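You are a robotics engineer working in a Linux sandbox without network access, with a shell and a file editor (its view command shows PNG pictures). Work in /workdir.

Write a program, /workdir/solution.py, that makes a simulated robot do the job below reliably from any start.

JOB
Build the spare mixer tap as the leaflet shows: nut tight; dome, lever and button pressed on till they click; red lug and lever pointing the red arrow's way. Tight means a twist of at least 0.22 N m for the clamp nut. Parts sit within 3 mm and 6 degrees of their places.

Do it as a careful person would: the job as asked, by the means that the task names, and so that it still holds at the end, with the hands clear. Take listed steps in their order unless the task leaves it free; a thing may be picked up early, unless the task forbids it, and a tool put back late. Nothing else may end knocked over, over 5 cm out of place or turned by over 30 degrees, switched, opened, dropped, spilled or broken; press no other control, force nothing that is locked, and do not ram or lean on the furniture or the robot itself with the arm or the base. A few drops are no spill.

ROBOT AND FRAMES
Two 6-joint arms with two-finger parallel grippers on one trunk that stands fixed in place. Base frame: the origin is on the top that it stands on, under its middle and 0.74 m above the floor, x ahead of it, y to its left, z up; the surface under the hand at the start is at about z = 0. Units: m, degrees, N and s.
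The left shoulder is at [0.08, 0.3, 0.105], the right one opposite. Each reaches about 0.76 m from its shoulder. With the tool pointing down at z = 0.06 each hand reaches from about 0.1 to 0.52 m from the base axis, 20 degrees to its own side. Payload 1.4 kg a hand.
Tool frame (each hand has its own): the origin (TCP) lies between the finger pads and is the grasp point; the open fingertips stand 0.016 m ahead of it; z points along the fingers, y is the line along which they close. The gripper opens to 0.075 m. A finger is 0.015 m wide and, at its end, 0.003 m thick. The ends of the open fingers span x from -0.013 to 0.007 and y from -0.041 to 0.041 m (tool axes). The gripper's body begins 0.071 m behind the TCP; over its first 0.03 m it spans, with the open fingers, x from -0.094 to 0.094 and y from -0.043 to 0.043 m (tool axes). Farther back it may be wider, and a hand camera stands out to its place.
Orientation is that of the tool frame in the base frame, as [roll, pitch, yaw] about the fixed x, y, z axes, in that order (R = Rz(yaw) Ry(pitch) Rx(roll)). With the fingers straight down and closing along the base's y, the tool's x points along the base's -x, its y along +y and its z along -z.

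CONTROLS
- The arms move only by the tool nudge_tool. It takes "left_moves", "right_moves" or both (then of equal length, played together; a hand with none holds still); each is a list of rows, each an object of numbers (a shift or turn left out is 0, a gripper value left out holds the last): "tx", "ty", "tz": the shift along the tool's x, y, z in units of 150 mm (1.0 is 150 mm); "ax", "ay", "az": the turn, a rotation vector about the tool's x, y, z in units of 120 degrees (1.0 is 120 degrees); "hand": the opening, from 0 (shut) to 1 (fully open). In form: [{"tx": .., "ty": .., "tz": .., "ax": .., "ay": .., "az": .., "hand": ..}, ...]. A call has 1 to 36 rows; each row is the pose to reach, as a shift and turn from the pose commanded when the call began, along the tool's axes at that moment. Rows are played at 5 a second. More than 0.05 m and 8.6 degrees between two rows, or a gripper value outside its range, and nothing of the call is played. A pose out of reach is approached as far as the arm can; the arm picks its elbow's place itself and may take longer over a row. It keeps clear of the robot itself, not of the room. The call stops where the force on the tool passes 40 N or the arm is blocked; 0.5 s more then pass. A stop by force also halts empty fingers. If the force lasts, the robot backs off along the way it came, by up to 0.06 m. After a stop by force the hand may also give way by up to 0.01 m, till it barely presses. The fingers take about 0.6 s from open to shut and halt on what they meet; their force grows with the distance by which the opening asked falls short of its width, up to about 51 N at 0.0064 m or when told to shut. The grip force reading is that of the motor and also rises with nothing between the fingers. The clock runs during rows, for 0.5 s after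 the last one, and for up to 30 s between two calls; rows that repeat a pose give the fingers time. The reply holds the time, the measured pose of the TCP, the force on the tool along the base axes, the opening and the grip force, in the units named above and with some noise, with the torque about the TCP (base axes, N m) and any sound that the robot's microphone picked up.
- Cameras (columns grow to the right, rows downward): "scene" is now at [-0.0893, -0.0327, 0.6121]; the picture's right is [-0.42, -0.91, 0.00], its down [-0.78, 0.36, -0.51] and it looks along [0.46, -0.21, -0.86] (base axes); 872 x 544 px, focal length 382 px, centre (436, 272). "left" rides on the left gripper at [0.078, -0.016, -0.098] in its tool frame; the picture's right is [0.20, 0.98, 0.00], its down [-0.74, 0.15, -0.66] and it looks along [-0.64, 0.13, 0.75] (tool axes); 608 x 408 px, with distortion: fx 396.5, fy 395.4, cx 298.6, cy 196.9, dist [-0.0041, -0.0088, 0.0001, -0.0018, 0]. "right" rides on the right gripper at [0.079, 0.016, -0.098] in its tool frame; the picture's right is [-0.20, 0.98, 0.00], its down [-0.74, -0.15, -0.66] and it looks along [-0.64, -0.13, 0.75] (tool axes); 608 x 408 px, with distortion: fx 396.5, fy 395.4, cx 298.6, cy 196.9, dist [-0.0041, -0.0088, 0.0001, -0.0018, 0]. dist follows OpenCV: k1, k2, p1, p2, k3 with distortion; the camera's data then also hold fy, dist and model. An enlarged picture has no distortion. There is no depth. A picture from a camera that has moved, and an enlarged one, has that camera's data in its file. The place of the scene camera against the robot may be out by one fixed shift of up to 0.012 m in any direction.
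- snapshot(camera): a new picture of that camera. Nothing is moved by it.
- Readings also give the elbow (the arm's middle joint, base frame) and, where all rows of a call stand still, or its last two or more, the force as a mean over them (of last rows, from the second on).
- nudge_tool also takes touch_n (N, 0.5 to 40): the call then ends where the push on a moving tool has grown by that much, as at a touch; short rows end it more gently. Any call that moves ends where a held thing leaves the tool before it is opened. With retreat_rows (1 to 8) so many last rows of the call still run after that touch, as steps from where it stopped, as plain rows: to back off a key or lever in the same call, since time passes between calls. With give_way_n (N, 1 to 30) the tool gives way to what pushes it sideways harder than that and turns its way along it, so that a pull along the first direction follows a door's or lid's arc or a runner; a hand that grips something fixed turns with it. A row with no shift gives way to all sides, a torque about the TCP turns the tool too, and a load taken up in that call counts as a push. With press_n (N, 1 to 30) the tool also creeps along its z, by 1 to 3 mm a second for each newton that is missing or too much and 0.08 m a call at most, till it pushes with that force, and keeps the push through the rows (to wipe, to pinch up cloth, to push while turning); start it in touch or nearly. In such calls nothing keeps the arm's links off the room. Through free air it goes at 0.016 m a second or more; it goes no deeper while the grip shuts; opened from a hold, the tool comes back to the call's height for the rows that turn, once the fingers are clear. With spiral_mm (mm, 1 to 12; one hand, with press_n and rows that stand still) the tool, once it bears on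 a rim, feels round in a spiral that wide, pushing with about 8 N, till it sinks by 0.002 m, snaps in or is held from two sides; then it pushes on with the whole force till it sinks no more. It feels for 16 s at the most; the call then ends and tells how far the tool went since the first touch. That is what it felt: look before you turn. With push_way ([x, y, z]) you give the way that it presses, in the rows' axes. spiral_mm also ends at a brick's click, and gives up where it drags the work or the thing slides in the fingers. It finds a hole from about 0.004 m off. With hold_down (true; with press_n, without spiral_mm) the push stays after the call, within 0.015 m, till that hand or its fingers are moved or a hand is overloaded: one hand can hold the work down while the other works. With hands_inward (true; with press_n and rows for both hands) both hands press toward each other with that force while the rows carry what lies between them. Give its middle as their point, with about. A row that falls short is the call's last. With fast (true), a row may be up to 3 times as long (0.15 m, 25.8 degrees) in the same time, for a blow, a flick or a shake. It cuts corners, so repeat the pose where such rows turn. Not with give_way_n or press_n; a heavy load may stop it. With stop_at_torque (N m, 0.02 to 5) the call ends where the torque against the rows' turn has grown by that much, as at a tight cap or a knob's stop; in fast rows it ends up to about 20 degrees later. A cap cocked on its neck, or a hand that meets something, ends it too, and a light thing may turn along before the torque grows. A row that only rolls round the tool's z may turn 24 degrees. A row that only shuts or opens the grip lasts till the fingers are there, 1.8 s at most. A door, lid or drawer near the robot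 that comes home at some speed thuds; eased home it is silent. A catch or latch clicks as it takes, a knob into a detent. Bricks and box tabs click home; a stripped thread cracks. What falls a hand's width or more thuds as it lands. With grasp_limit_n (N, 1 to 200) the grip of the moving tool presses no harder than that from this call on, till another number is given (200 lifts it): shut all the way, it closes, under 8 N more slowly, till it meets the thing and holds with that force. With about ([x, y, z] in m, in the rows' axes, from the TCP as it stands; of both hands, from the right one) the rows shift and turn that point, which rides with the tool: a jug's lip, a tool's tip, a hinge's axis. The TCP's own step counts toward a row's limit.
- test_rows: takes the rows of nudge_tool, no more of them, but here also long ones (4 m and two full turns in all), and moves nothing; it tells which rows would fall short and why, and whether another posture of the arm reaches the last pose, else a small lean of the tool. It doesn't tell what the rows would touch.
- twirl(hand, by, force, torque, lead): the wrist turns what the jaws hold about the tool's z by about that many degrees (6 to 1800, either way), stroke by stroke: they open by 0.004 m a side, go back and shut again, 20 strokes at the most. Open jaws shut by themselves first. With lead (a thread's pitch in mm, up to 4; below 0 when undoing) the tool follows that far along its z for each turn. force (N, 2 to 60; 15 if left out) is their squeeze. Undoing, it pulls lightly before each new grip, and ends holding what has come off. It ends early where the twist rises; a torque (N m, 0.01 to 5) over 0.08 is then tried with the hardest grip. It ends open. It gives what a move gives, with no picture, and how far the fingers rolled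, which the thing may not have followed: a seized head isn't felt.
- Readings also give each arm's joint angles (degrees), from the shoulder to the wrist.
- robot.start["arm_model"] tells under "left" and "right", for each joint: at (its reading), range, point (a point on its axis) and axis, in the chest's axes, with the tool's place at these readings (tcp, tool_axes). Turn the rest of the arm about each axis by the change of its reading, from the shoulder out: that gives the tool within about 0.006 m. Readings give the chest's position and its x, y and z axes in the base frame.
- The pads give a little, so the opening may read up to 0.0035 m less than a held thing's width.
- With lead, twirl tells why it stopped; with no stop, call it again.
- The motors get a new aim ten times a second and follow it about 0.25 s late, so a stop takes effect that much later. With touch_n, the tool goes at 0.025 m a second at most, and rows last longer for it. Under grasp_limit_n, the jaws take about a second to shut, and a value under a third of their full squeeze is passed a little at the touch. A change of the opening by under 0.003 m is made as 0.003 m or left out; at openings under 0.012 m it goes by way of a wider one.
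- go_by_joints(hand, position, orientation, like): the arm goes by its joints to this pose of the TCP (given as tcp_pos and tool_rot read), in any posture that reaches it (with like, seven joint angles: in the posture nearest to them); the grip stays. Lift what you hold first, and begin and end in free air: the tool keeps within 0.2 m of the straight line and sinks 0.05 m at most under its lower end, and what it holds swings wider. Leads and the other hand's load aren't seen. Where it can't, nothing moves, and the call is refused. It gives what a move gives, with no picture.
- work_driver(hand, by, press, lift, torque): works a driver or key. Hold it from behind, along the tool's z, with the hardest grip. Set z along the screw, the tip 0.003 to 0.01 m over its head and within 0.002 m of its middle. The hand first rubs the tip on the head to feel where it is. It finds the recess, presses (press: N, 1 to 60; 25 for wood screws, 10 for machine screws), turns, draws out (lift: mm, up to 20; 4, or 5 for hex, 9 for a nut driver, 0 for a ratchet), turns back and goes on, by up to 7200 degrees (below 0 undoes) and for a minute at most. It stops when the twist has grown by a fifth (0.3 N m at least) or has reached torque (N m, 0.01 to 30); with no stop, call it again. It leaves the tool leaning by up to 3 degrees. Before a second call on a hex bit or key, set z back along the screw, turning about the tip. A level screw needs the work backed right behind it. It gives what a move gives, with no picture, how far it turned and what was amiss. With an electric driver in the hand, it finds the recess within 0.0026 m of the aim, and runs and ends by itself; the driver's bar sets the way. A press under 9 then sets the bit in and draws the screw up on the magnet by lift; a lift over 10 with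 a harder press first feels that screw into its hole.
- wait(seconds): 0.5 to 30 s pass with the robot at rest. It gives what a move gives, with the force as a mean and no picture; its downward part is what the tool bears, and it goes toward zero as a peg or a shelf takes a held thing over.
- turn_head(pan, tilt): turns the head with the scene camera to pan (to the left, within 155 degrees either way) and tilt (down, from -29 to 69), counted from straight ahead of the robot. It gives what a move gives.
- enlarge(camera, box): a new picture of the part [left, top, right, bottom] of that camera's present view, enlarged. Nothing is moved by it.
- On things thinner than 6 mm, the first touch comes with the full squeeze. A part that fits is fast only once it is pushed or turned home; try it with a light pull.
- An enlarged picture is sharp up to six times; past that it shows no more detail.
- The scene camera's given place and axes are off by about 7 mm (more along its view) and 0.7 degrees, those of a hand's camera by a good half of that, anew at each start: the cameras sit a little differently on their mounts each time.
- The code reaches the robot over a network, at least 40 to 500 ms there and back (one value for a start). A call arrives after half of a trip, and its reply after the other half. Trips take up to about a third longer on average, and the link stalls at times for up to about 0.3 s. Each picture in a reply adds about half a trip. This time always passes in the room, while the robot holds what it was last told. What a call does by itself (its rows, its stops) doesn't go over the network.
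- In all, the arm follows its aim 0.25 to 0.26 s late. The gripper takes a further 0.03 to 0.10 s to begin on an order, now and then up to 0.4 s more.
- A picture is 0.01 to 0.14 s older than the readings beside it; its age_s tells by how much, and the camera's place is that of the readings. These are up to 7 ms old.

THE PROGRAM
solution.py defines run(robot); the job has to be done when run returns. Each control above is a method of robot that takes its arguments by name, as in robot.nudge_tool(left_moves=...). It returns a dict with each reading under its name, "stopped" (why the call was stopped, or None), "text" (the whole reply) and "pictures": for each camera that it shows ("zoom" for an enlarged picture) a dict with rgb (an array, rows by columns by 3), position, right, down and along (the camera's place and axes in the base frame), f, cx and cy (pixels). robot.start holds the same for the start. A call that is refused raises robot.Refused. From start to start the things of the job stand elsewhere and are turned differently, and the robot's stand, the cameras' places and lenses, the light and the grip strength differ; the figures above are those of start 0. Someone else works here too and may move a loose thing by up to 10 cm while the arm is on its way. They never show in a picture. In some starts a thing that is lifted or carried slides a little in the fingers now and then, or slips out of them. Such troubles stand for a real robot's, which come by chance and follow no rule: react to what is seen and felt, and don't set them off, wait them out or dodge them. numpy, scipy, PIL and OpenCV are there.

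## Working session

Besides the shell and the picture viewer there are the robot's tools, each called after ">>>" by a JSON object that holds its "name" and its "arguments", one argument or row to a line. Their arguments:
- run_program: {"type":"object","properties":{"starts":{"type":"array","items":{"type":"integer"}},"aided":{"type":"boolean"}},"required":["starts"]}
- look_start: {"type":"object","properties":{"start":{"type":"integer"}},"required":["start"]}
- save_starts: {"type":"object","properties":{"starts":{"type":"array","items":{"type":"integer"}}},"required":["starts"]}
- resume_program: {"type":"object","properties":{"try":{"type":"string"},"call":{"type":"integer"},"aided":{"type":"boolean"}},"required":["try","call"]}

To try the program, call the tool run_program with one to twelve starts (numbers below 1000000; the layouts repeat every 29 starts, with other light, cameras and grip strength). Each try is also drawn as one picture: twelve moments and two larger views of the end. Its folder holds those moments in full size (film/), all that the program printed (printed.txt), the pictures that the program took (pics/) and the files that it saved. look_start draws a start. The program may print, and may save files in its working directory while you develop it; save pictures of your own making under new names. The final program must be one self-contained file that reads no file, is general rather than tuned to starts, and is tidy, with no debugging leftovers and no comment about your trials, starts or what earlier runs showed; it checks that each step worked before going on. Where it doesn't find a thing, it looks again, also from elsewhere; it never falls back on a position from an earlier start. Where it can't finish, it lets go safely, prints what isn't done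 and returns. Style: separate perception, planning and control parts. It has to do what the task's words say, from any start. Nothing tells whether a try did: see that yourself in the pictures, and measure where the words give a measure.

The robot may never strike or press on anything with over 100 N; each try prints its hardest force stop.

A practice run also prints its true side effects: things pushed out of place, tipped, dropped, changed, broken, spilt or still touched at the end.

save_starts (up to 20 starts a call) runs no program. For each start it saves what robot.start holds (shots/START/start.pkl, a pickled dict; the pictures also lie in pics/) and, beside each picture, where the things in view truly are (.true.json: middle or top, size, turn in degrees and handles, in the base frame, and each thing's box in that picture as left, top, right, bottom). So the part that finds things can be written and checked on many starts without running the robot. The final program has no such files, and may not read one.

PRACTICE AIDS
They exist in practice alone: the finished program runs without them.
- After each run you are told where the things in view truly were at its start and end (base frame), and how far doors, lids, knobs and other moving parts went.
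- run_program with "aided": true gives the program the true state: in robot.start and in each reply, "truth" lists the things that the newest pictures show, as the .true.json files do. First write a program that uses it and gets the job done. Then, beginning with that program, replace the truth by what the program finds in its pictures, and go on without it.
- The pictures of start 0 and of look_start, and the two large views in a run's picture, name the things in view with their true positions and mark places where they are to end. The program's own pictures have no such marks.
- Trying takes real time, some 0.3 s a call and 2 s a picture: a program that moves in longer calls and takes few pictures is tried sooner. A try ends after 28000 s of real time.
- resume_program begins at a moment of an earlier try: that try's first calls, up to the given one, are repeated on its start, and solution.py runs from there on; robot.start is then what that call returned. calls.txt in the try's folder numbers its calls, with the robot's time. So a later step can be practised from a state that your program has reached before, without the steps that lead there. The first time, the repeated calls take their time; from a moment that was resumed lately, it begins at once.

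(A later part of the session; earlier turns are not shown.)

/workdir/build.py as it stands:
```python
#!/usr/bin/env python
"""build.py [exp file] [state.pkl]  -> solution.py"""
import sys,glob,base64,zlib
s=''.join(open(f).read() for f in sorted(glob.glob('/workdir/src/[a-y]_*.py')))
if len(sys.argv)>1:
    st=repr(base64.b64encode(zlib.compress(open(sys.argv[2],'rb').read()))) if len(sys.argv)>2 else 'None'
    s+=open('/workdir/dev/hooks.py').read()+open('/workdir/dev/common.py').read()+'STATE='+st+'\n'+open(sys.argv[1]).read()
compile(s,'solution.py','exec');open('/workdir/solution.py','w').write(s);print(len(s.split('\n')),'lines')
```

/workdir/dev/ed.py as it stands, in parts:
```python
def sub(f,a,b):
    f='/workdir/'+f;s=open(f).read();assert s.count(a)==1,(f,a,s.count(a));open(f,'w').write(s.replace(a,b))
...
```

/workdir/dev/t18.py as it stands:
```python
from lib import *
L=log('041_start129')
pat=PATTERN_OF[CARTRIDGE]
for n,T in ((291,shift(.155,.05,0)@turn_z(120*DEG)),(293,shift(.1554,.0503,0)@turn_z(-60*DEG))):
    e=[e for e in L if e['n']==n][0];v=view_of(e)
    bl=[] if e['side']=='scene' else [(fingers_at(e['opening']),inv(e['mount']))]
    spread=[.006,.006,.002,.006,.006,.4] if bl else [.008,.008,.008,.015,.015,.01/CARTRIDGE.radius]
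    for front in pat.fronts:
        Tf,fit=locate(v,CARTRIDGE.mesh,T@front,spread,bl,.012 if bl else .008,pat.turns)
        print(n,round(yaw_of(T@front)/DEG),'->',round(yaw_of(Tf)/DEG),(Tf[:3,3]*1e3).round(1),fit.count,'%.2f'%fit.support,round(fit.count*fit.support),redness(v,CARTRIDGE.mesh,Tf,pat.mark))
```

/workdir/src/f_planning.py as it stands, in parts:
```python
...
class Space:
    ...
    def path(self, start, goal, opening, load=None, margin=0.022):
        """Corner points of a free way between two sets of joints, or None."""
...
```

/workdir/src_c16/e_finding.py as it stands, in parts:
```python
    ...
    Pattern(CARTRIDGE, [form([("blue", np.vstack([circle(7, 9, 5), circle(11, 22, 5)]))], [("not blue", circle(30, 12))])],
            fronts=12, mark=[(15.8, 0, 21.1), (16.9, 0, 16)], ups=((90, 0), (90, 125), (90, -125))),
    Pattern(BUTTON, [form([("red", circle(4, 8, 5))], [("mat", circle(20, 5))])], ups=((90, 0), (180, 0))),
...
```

```bash
cd /workdir; python - <<'EOF'
import sys;sys.path.insert(0,'dev')
from ed import *
sub('src/e_finding.py',"mark=[(15.8, 0, 21.1), (16.9, 0, 16)], ups=","mark=[(15.5, 0, 21.9), (16.9, 0, 16), (15.5, 2.8, 16), (15.5, -2.8, 16)],\n            ups=")
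EOF
cd dev; python t18.py | sort -k1,1n -k9,9nr | awk '{print}' | head -30; cat ../src/h_skills.py
```

```text
291 -120 -> -129 [153.4  49.7   5. ] 219 0.65 143 -1
291 -30 -> -26 [153.4  49.7   5. ] 210 0.65 137 -1
291 120 -> 120 [153.5  49.8   4.9] 295 0.88 258 1
291 -60 -> -60 [153.6  49.8   4.6] 269 0.81 217 -1
291 0 -> 10 [153.5  49.8   4.7] 238 0.76 181 0
291 -90 -> -75 [153.5  49.7   4.8] 241 0.74 178 -1
291 30 -> 11 [153.5  49.8   4.8] 227 0.73 165 0
291 180 -> -171 [153.6  49.8   4.6] 233 0.70 163 -1
291 60 -> 50 [153.4  49.7   5.1] 224 0.70 157 -1
291 150 -> 137 [153.5  49.8   4.6] 230 0.69 159 1
291 90 -> 99 [153.5  49.7   4.8] 230 0.69 159 1
291 -150 -> -146 [153.5  49.8   4.8] 213 0.64 136 -1
293 120 -> 120 [154.6  47.8  -0.7] 238 0.72 171 1
293 90 -> 120 [154.6  47.8  -0.7] 238 0.72 171 1
293 -60 -> -60 [154.6  47.8  -0.7] 216 0.69 149 0
293 -90 -> -60 [154.6  47.8  -0.7] 217 0.69 150 0
293 -30 -> -48 [154.3  48.   -0.4] 200 0.65 131 0
293 0 -> 7 [154.4  47.9  -0.5] 189 0.61 116 0
293 30 -> 49 [154.3  48.   -0.3] 188 0.57 108 -1
293 60 -> 49 [154.3  48.   -0.3] 184 0.56 103 -1
293 -120 -> -131 [154.3  48.   -0.4] 173 0.52 89 -1
293 180 -> 177 [154.4  48.   -0.4] 181 0.52 93 -1
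293 -150 -> -145 [154.3  48.   -0.3] 159 0.48 77 -1
293 150 -> 143 [154.3  48.   -0.3] 169 0.48 81 -1


# ======================================================================================
# CONTROL: the skills from which the job is put together
# ======================================================================================

PITCH, THREAD_RUN = 1.5 * MM, 4 * MM
TIGHT = 0.34


class Worker:
    """The head and the two hands in their room."""

    def __init__(self, robot):
        self.rig, self.room = Rig(robot), Room()
        self.head = Head(self.rig)
        self.hands = {side: Hand(self.rig, side) for side in ARM_BASES}
        self.room.arms = {side: hand.arm for side, hand in self.hands.items()}

    def space(self, hand, without=()):
        other = self.hands[other_side(hand.side)]
        if other.load is not None:
            other.load.T = other.part()
        return self.room.space(hand.side, [*without, hand.load], other.q())

    def travel(self, hand, goal, opening=None, margin=0.022):
        """Takes a hand and what it holds to these joints by a free way."""
        if np.isnan(goal).any():
            raise Trouble("a pose is out of reach")
        load = hand.load and (hand.load.shape, hand.held)
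        corners = self.space(hand).path(hand.goal, goal, max(opening or 0, hand.opening()), load, margin)
        if corners is None:
            raise Trouble("there is no free way")
        hand.through(corners, pace=0.8 if load else 1.0, opening=opening)

    def park(self, but=None):
        for hand in self.hands.values():
            if hand is not but and not hand.parked():
                self.travel(hand, PARKED[hand.side])

    def unfold(self):
        """Draws both hands up and back from where they begin, before anything is known of the room."""
        for hand in self.hands.values():
            hand.through([hand.goal, FOLDED, PARKED[hand.side]])

    def blockers(self, hand, view, without=()):
        """The fingers and the things that may hide something in this view."""
        back = inv(view.T)
        near = [thing for thing in self.room.things if thing not in without and thing is not hand.load
                and norm(thing.middle() - view.T[:3, 3]) < 0.25 + thing.shape.radius]
        return view.fingers + [(thing.shape.mesh, back @ thing.T) for thing in near]

    def measure_mount(self, hand):
        """Where the camera truly sits on the hand, as the fingers show against one background or another."""
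        found = []
        for q in (FOLDED, PARKED[hand.side], FOLDED + (0, 0, 0, 0, 0, 1.0)):
            self.travel(hand, q)
            views = []
            for opening in (FULL_OPENING, 0.02):
                hand.fingers(opening)
                views.append((hand.picture(), hand.opening()))
            found.append(find_mount(hand.arm.seen_mount, views))
            if found[-1][1].support > 0.48:
                break
        return max(found, key=lambda pair: pair[1].support)[0]

    def calibrate(self, hand):
        """Finds the camera's mount, and the arm's true geometry from views of the board."""
        arm, board, failures = hand.arm, self.room.board, 0
        arm.reset(self.measure_mount(hand))
        while len(arm.sightings) < 5:
            goal = next_board_view(self.space(hand), board, hand.goal, len(arm.sightings) + failures)
            self.travel(hand, goal, FULL_OPENING, margin=0.022 if len(arm.sightings) > 1 else 0.05)
            view = hand.picture()
            seen, fit = sight_board(view, board, self.blockers(hand, view, [board]), len(arm.sightings) < 2)
            if fit.support > 0.68 - 0.03 * failures and fit.count > 80:
                arm.learn(hand.q(), seen @ POST_MARK, board.T @ POST_MARK, SIGHTING_WEIGHTS)
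            elif failures < 1 + len(arm.sightings):
                failures += 1
            else:
                raise Missing(f"the {hand.side} camera did not find the board")

    # ---------------------------------------------------------------- taking and setting down

    def look_at(self, hand, thing, reach=0.012):
        """A thing's pose as it shows from close by."""
        view, shape = hand.picture(surroundings(thing.T, thing.shape, reach)), thing.shape
        other, blockers = self.hands[other_side(hand.side)], self.blockers(hand, view, [thing])
        tilt = 0.05 if shape is SPOUT or tilt_of(thing.T) > 2 * DEG else 0.006
        yaw = {CARTRIDGE: 0.4, LEVER: 0.12, SPOUT: 0.05, GASKET: 0.04, PLATE: 0.04}.get(shape, 1e-4)
        spread = [reach / 2, reach / 2, 0.002, tilt, tilt, yaw]
        if other.load is thing or (shape is not SPOUT and tilt_of(thing.T) > 10 * DEG):
            spread = [0.004] * 3 + [0.1] * 3
            blockers.append((fingers_at(other.opening()), inv(view.T) @ other.tool()))
        T, fit = best_front(view, PATTERN_OF[shape], [thing.T], spread, blockers, reach)
        if fit.support < 0.55 and not thing.fitted:
            T, fit = shake(view, shape, T, fit, blockers, reach)
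        if fit.support < 0.45:
            thing.lost = not thing.fitted
            raise Missing(f"the {shape.name} is not where it was")
        return PATTERN_OF[shape].nearest(T, thing.T)

    def close_on(self, hand, at, width, squeeze):
        """Moves the open fingers in from behind to the tool pose at, and shuts them on something that wide."""
        hand.line(at @ shift(z=-0.7 * BACK_OFF), raised(at, 0.003), pace=0.6, hold=1)
        hand.settle(0.9 * MM, 3 * MM, tries=2)
        balls = hand_ball_centres(at, opened(width))
        touches = min(balls[:, 2].min(), distance(self.room.board.solids()[:1], balls).min()) < 0.003
        hand.line(at, hold=1, push=hand.pressing(-1.5 * touches * UP, apply(at, FINGERTIP)))
        if not touches:
            hand.settle(1.2 * MM, 1.2 * MM, tries=2)
        before = hand.tool()
        if not -0.0045 < hand.fingers(0.0, squeeze) - width < 0.003:
            self.back_off(hand, width)
            raise Trouble("the fingers did not close on the part")
        return before

    def back_off(self, hand, width):
        """Takes the strain off the arm, opens the fingers and draws them back as far as is in reach."""
        hand.line(hand.tool())
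        hand.fingers(opened(width))
        goals = hand.tool() @ np.array([shift(z=-BACK_OFF * share) for share in (1, 0.8, 0.6, 0.4)])
        hand.line(goals[np.argmax(hand.arm.margin(hand.arm.joints(goals)) > 0)], pace=0.6)

    def grasp(self, hand, thing, grip, width, squeeze):
        """Looks at a thing and closes on it, unless it turns out to lie otherwise than planned; tells if it did."""
        expected = thing.T
        self.travel(hand, hand.arm.joints(thing.T @ grip @ shift(z=-BACK_OFF)), opened(width))
        thing.T = self.look_at(hand, thing)
        at = thing.T @ grip
        change = offset(expected, thing.T)
        if norm(change[:3]) > 0.025 or norm(change[3:]) > 15 * DEG or hand.arm.margin(hand.arm.joints(at)) < 0:
            return False
        hand.held = inv(self.close_on(hand, at, width, squeeze)) @ thing.T
        hand.held[1, 3] = inv(grip)[1, 3]
        hand.load, hand.width = thing, hand.opening()
        return True

    def take(self, hand, thing, carry, squeeze):
        """Picks a thing up as planned; tells if it could."""
        if not self.grasp(hand, thing, carry.grip, carry.width, squeeze):
            return False
        if self.room.on_peg(thing):
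            self.draw_off_peg(hand, thing.T, carry.grip)
        else:
            hand.line(raised(thing.T @ carry.grip, self.room.lift(thing)), pace=0.4, hold=1)
        return True

    def draw_off_peg(self, hand, T, grip):
        """Levels the spout, which hangs askew on its peg, and lifts it off; where it binds and the stand comes
        along, both are set down again."""
        level, rise = T @ shift(z=0.02) @ turn_y(-2 * DEG) @ shift(z=-0.02) @ grip, self.room.lift(hand.load)
        hand.line(raised(level, 0.002), raised(level, rise), pace=0.3, hold=1)
        if any(self.hangs_on(hand, stand, rise) for stand in self.room.all(STAND)):
            hand.line(raised(level, 0.002), pace=0.25, hold=1)
            self.let_go(hand)
            raise Trouble("the stand came up with the spout")

    def hangs_on(self, hand, stand, rise):
        """Whether the stand shows better at that rise than on the mat."""
        poses, merits = (stand.T, raised(stand.T, rise - 0.005)), np.zeros(2)
        for eye in (hand, self.head):
            view = eye.picture(np.vstack([apply(T, STAND.skin) for T in poses]))
            blockers = [(mesh, inv(view.T) @ T) for mesh, T in ((SPOUT.mesh, hand.part()),
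                                                                (fingers_at(hand.opening()), hand.tool()))]
            merits += [locate(view, STAND.mesh, T, [0.005] * 3 + [0.04] * 3, blockers, 0.01)[1].merit() for T in poses]
        return merits[1] > 1.5 * merits[0]

    def let_go(self, hand):
        thing, hand.load = hand.load, None
        thing.T = hand.part()
        self.back_off(hand, hand.opening())

    def check_hold(self, hand):
        """Measures how the held thing lies in the fingers."""
        view = hand.picture(surroundings(hand.part(), hand.load.shape, 0.012))
        held, fit = locate_held(Sight(view, inv(hand.arm.mount), hand.opening()), hand.load.shape, hand.held, 0.006)
        return held if fit.support > 0.45 else hand.held

    def hand_over(self, giver, step, fines):
        """Passes what a hand holds to the other one, in a grasp that suits the step; returns that hand."""
        taker, thing = self.hands[other_side(giver.side)], giver.load
        meeting = Meeting(self.room, thing, step, taker.side, fines)
        for _ in range(3):
            giver.held = self.check_hold(giver)
            cost, T, k = meeting.plan(inv(giver.held), giver.opening())
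            if not np.isfinite(cost):
                break
            self.park(but=giver)
            self.travel(giver, giver.arm.joints(T @ inv(giver.held)))
            thing.T = giver.part()
            if self.grasp(taker, thing, step.grasps.T[k], step.grasps.width[k], step.squeeze):
                self.let_go(giver)
                self.park(but=taker)
                return taker
            giver.held = giver.held @ pose(rotation=(inv(giver.part()) @ thing.T)[:3, :3])
        raise Awkward(f"the {step.shape.name} cannot be handed over")

    def set_down(self, hand, spot):
        """Puts the held thing on the mat at this pose."""
        self.travel(hand, hand.arm.joints(raised(spot, 0.025) @ inv(hand.held)))
        held = self.check_hold(hand)
        if hand.arm.margin(hand.arm.joints(spot @ inv(held))) > 0:
            hand.held = held
        self.lower(hand, hand.landing(spot, 0.0))
        self.bear_down(hand, hand.landing(spot, 0.0), 3.0)
        self.let_go(hand)

    def withdraw(self, hand):
        """Gets a hand out of close quarters after a mishap, with what it still holds."""
        hand.line(hand.tool(), pace=0.5)
        if hand.load is not None:
            hand.load.T = hand.part()
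            rise = self.room.lift(hand.load) if self.room.on_tap(hand.load.T) else 0.05 - hand.load.T[2, 3]
            goals = [raised(hand.tool(), rise * share) for share in (1, 0.7, 0.4) if rise > 0]
        elif self.space(hand).gaps(hand.q(), opened(hand.opening())).min() < 0.012:
            hand.fingers(opened(hand.opening()))
            goals = [hand.tool() @ shift(z=-BACK_OFF * share) for share in (1, 0.7, 0.4)]
        else:
            goals = []
        for goal in goals:
            if hand.arm.margin(hand.arm.joints(goal)) > -1 * DEG:
                return hand.line(goal, pace=0.3)

    # ---------------------------------------------------------------- fitting

    def post_witness(self, hand, height):
        """Brings the other hand to where its camera sees this one's work at that height on the tap, if there is
        such a place; gives the second camera to look with."""
        witness, eye = self.hands[other_side(hand.side)], self.head if hand.load.shape is SPOUT else hand
        q = witness_view(self.space(witness), witness.goal, self.room.space(hand.side, [hand.load]), hand.q(),
                         apply(self.room.board.T, (0, 0, height)), eye.camera()[:3, 3])
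        if q is None:
            return [self.head] if eye is hand else []
        self.travel(witness, q, FULL_OPENING, margin=0.03)
        return [witness]

    def look_at_fit(self, hand, height, reach, witnesses=()):
        """Measures the held part against the tap; returns the board's pose as it shows from here, or None."""
        tool, shape = hand.tool(), hand.load.shape

        def around(size):
            return np.vstack([apply(tool @ hand.held, (0, 0, min(shape.top, 0.04) / 2)) + size * CORNERS,
                              apply(self.room.board.T, (0, 0, height - 0.02)) + size * CORNERS])

        own = around(0.05 if shape in (GASKET, PLATE) else 0.03 + reach)
        views = [self.head.picture(np.vstack([own, apply(tool @ hand.held, shape.skin)])) if shape is SPOUT
                 else hand.picture(own)] + [witness.picture(around(0.045)) for witness in witnesses]
        board, held = locate_fit(views, self.room.board.T, self.room.tap_mesh(), height, shape, tool, hand.held,
                                 hand.opening(), reach)
        if held is not None:
            hand.held = held
        return board if held is not None else None

    def hover(self, hand, step, witnessed):
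        """Brings the held part exactly over its place; returns the part's pose at home."""
        board, yaw, found, witnesses = self.room.board.T, None, 0, []
        for look in range(7):
            costs = fitting_costs(self.room.space(hand.side, [hand.load]), step, self.room.board.T,
                                  inv(hand.held)[None], np.array([hand.opening()]), measured=True)[0]
            if not np.isfinite(costs.min()):
                raise Awkward(f"the {step.shape.name} cannot be fitted as it is held")
            if yaw is None or costs[yaw] > costs.min() + 4:
                yaw, found, witnesses = costs.argmin(), 0, []
                above = shift(z=step.entry + HOVER) @ turn_z(step.yaws[yaw])
                q = hand.arm.joints(np.array([raised(board, more) @ above @ inv(hand.held) for more in (0.012, 0.006, 0)]))
                self.park(but=hand)
                self.travel(hand, q[np.argmax(hand.arm.margin(q) >= min(2 * DEG, hand.arm.margin(q).max()))])
            if witnessed and found == 1:
                witnesses = self.post_witness(hand, step.entry)
            seen = self.look_at_fit(hand, step.entry, (0.003 if found else 0.005) * (1 + look // 3), witnesses)
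            if seen is None:
                seen = self.look_at_fit(hand, step.entry, 0.012, witnesses)
            if seen is None:
                raise Missing(f"the {step.shape.name} and the tap do not show together")
            board, found = seen, found + 1
            miss = offset(hand.part(), board @ above)
            if found > 1 and norm(miss[:2]) < (0.6 + 0.2 * found) * MM and norm(miss[3:]) < (0.6 + 0.2 * found) * DEG:
                return board @ shift(z=step.home) @ turn_z(step.yaws[yaw])
            if hand.arm.margin(hand.arm.joints(board @ above @ inv(hand.held))) > 0:
                hand.line(board @ above @ inv(hand.held), pace=0.5, hold=1)
                hand.settle(0.6 * MM, 3 * MM, point=hand.held[:3, 3], tries=2)
        raise Trouble(f"the {step.shape.name} could not be lined up")

    @staticmethod
    def lower(hand, T):
        """Lowers the held part toward the pose T; tells by how much it stays above it."""
        hand.line(T @ inv(hand.held), pace=0.25, hold=1)
        return hand.part()[2, 3] - T[2, 3]

    @staticmethod
    def bear_down(hand, T, force):
        """Pushes the held part straight down from where it sticks above the pose T; tells by how much it stays
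        above T."""
        at = raised(T, max(0.0, hand.part()[2, 3] - T[2, 3]))
        hand.line(at @ inv(hand.held), pace=0.25, hold=1, push=hand.pressing(-force * UP, at[:3, 3]))
        return hand.part()[2, 3] - T[2, 3]

    @staticmethod
    def feel_round(hand, T, turns_, rock, swing):
        """Moves the part, as it is pushed down, in a spiral round the pose T, rocking it and swinging it about
        its axis, till it sinks; tells if it did."""
        at = raised(T, hand.part()[2, 3] - T[2, 3])
        for turn in range(turns_):
            poses = [moved(at, np.r_[0.2 * MM * a * np.array([math.cos(a), math.sin(a), 0]), min(1, a / 9) * np.array(
                [rock * math.cos(1.4 * a), rock * math.sin(1.4 * a), swing * math.sin(0.75 * a)])])
                     for a in np.linspace(turn, turn + 1, 25) * 2 * math.pi]
            hand.follow(hand.arm.joints(np.array(poses) @ inv(hand.held)), hand.push, rows=8 + 3 * turn)
            if hand.part()[2, 3] < at[2, 3] - 0.002:
                return True
        return False

    def slide_on(self, hand, step, home):
        """Leads the held part over each narrow place down to its home, and gives that as it was felt; where the
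        part jams it is lifted off again."""
        def felt():
            return pose(np.r_[hand.part()[:2, 3], home[2, 3]], home[:3, :3])

        sleeve, last = step.shape is SPOUT, hand.landing(home, home[2, 3])[2, 3] - home[2, 3]
        swing = step.keyed * (2.5 if step.shape.radius > 0.1 else 6) * DEG
        self.lower(hand, raised(home, step.entry + 0.003 - step.home))
        hand.settle(0.5 * MM, 3 * MM, point=hand.held[:3, 3], tries=2)
        for height in (*step.stages, step.home):
            rise, allowed = max(height - step.home, last), 0.004 if step.crown or height > step.home else 0.0028
            allowed = min(allowed, max(0.001, step.entry - 0.0015 - step.home - rise))
            lag, forces = self.lower(hand, raised(home, rise)), [2.5, 5.5]
            guided = hand.part()[2, 3] - home[2, 3] < step.entry - step.home - 0.006
            if sleeve and guided:
                home = felt()
            while lag > allowed and forces:
                before, lag = lag, self.bear_down(hand, raised(home, rise), forces[0])
                if lag > max(allowed, before - 0.0015):
                    if self.feel_round(hand, home, 3 if guided or sleeve else 5, 1.5 * DEG * sleeve, swing):
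                        home = felt()
                    else:
                        forces.pop(0)
                    lag = hand.part()[2, 3] - home[2, 3] - rise
            if lag > allowed:
                self.lower(hand, raised(home, step.entry + HOVER - step.home))
                raise Trouble(f"the {step.shape.name} did not slide on")
        self.bear_down(hand, raised(home, last), 2.5)
        return home

    def press(self, hand, point, clicks):
        """Presses down at a point, harder and harder, till it clicks or the fingers slide; tells if it clicked."""
        self.park(but=hand)
        at = hand.tool()
        for force in PRESS_FORCES:
            push = hand.pressing(-force * UP, point)
            asked = hand.command(hand.goal, push)
            if self.rig.clicks > clicks or hand.tool()[2, 3] < at[2, 3] - 0.011 \
                    or joint_margin(asked) < -1.5 * DEG or lag_of(hand.goal, asked) > MOST_LAG:
                break
            try:
                hand.follow(hand.goal[None], push, pace=0.35, hold=1)
            except Stopped:
                break
        hand.line(hand.tool(), pace=0.5)
        return self.rig.clicks > clicks

    def press_on_top(self, thing, step):
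        """Presses a part that sits on the tap with the fingertips; tells if it clicked."""
        self.park()
        (cost, at), hand = min(((plan_press(self.space(hand, [thing]), thing.T, step), hand)
                                for hand in self.hands.values()), key=lambda plan: plan[0][0])
        if not np.isfinite(cost):
            raise Trouble(f"the {step.shape.name} cannot be reached from above")
        self.travel(hand, hand.arm.joints(raised(at, 0.025)), 0.03)
        at = self.look_at(hand, thing, 0.004) @ inv(thing.T) @ at
        hand.line(raised(at, 0.005), pace=0.4, hold=1, opening=step.crown[1] * MM)
        hand.settle(0.6 * MM, 2 * MM)
        hand.line(at, pace=0.15, hold=1, push=hand.pressing(-3 * UP, apply(at, FINGERTIP)))
        clicked = self.press(hand, apply(at, FINGERTIP), self.rig.clicks)
        hand.line(raised(at, 0.025), pace=0.5)
        return clicked

    # ---------------------------------------------------------------- turning

    def tighten(self, nut, step):
        """Runs the nut down stroke by stroke and draws it tight."""
        (grasp, span), hand = max(((plan_stroke(self.space(hand, [nut]), nut.T, step.grasps), hand)
                                   for hand in self.hands.values()), key=lambda plan: plan[0][1])
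        if span < 30 * DEG:
            raise Trouble("the nut cannot be turned")
        grip, width = step.grasps.T[grasp], step.grasps.width[grasp]
        self.park(but=hand)
        self.travel(hand, hand.arm.joints(nut.T @ grip @ shift(z=-BACK_OFF)), opened(width))
        T = self.look_at(hand, nut, 0.004)
        T = pose(T[:3, 3], nut.T[:3, :3])
        self.close_on(hand, T @ grip, width, step.squeeze)
        angles = np.linspace(0, span - 6 * DEG, 30)
        for _ in range(math.ceil(1700 * DEG / angles[-1])):
            sink = np.minimum(angles * PITCH / (2 * math.pi), max(0.0, T[2, 3] - step.home + 0.005))
            arc = hand.arm.joints(np.array([raised(T, -dz) @ turn_z(-a) @ grip for a, dz in zip(angles, sink)]))
            try:
                hand.follow(arc, hand.pressing(-3 * UP, T[:3, 3]), stop_at_torque=0.2)
            except Stopped:
                if self.draw_tight(hand, T[:3, 3]):
                    self.back_off(hand, width)
                    return
            T = raised(T, -sink[np.abs(arc - hand.q()).sum(1).argmin()])
            hand.fingers(width + 0.012)
            back = hand.arm.joints(np.array([T @ turn_z(-a) @ grip for a in angles]))
            hand.follow(back[np.abs(back - hand.q()).sum(1).argmin()::-1], hold=1)
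            hand.fingers(0.0, step.squeeze)
        self.back_off(hand, width)
        raise Trouble("the nut did not get tight")

    @staticmethod
    def draw_tight(hand, axis):
        """With the hardest grip turns slowly on about an upright axis; tells whether the twist got high enough."""
        hand.fingers(0.0, 60)
        start, best = hand.tool(), 0.0
        for angle in np.arange(3, 40, 2) * DEG:
            ahead = pose(axis) @ turn_z(-angle) @ pose(-axis) @ start
            if hand.arm.margin(hand.arm.joints(ahead)) < 0 or best > TIGHT or (angle > 12 * DEG and best < 0.12):
                break
            hand.line(ahead, pace=0.2, hold=2)
            best = max(best, min(hand.reading("moment")[2], -(hand.miss()[5] + 0.7 * DEG) * JOINT_STIFFNESS[5]))
        return best > TIGHT

    def swivel(self, spout, step, yaw):
        """Leads the spout round by its pipe toward a yaw, as far as one grasp can take it; tells if it arrived."""
        grasps = step.grasps
        plans = [(*plan_swivel(self.space(hand, [spout]), arc, grasps.T, grasps.width, grasps.cost / 3), hand, arc)
                 for arc in list(swivel_arcs(self.room, spout, yaw))[:1] for hand in self.hands.values()]
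        merit, grasp, count, hand, arc = max(plans, key=lambda plan: plan[0], default=(-np.inf,) + (None,) * 4)
        if not np.isfinite(merit):
            raise Trouble("the spout cannot be swivelled")
        grip, width = grasps.T[grasp], grasps.width[grasp]
        self.park(but=hand)
        self.travel(hand, hand.arm.joints(arc[0] @ grip @ shift(z=-BACK_OFF)), opened(width))
        self.close_on(hand, arc[0] @ grip, width, 15)
        hand.line(*(arc[1:count] @ grip), pace=0.5, hold=1)
        hand.settle(1.0 * MM, 5 * MM, tries=2)
        spout.T = arc[count - 1]
        self.back_off(hand, width)
        return count == len(arc)
```

```bash
cd /workdir; cat dev/exp8.py dev/exp12.py; wc dev/hooks.py; python build.py dev/exp8.py
```

```text
def run(robot): dev_main(robot,whole)
LIMIT=3000
DROP=[None]; WANT={}; RNG=[None]
_lc=Rig.call
def _dropping(self,name,**a):
    if DROP[0] is not None and name=='nudge_tool':
        rows=a.get('left_moves') or a.get('right_moves')
        k=DROP[0]
        for i,r in enumerate(rows):
            if i>=k: r['hand']=1.0
        DROP[0]=max(0,k-len(rows))
    return _lc(self,name,**a)
Rig.call=_dropping
_hover=Worker.hover
def _hovered(w,hand,step,witnessed):
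    if WANT.get(step.shape.name,0)>0:
        WANT[step.shape.name]-=1; thing=hand.load
        costs=fitting_costs(w.room.space(hand.side,[thing]),step,w.room.board.T,inv(hand.held)[None],np.array([hand.opening()]),True)[0]
        q=hand.arm.joints(raised(w.room.board.T,0.012)@shift(z=step.entry+HOVER)@turn_z(step.yaws[costs.argmin()])@inv(hand.held))
        corners=None if np.isnan(q).any() else w.space(hand).path(hand.goal,q,hand.opening(),(thing.shape,hand.held))
        if corners is not None:
            rows=sum(max(np.abs(a-b).max()/ROW_TURN,norm(hand.arm.tool(a)[:3,3]-hand.arm.tool(b)[:3,3])/ROW_SHIFT) for a,b in zip(corners,corners[1:]))/0.8
            DROP[0]=int(RNG[0].uniform(0.3,0.9)*rows); wd=hand.width; hand.width=0
            try: hand.through(corners,pace=0.8)
            except Trouble as e: print('drop trouble',e)
            DROP[0]=None; hand.fingers(FULL_OPENING); hand.load=None; thing.T,thing.lost=hand.part(),True
            w.rig.call('snapshot',camera='scene'); _tr(w,step.shape.name)
            raise Missing('DROP '+step.shape.name[:4])
    return _hover(w,hand,step,witnessed)
Worker.hover=_hovered
def _pc(r,room,th,*a):
    if tilt_of(th.T)>35*DEG: NOTES.append('%s t%.0f %s%.0f'%(th.shape.name[:4],tilt_of(th.T)/DEG,'H' if r.handed else 'R' if r.spot is not None else 'D',r.cost))
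wrap_fn('plan_carry',_pc)
wrap_method(Job,'fetch',before=lambda j,step,f:save_state(j.worker,'f_'+step.shape.name) if f else None)
def body(job):
    if not STATE: job.prepare()
    RNG[0]=np.random.default_rng(int(abs(job.room.board.T[0,3])*1e6))
    WANT.update(DROPS)
    try: job.build(); print('The tap is built.')
    except Trouble as trouble: job.give_up(trouble)
DROPS={'cartridge':1,'clamp nut':1,'dome':1,'lever':1,'button':1}
def run(robot): dev_main(robot,body)
  182  1116 11550 dev/hooks.py
3391 lines
```

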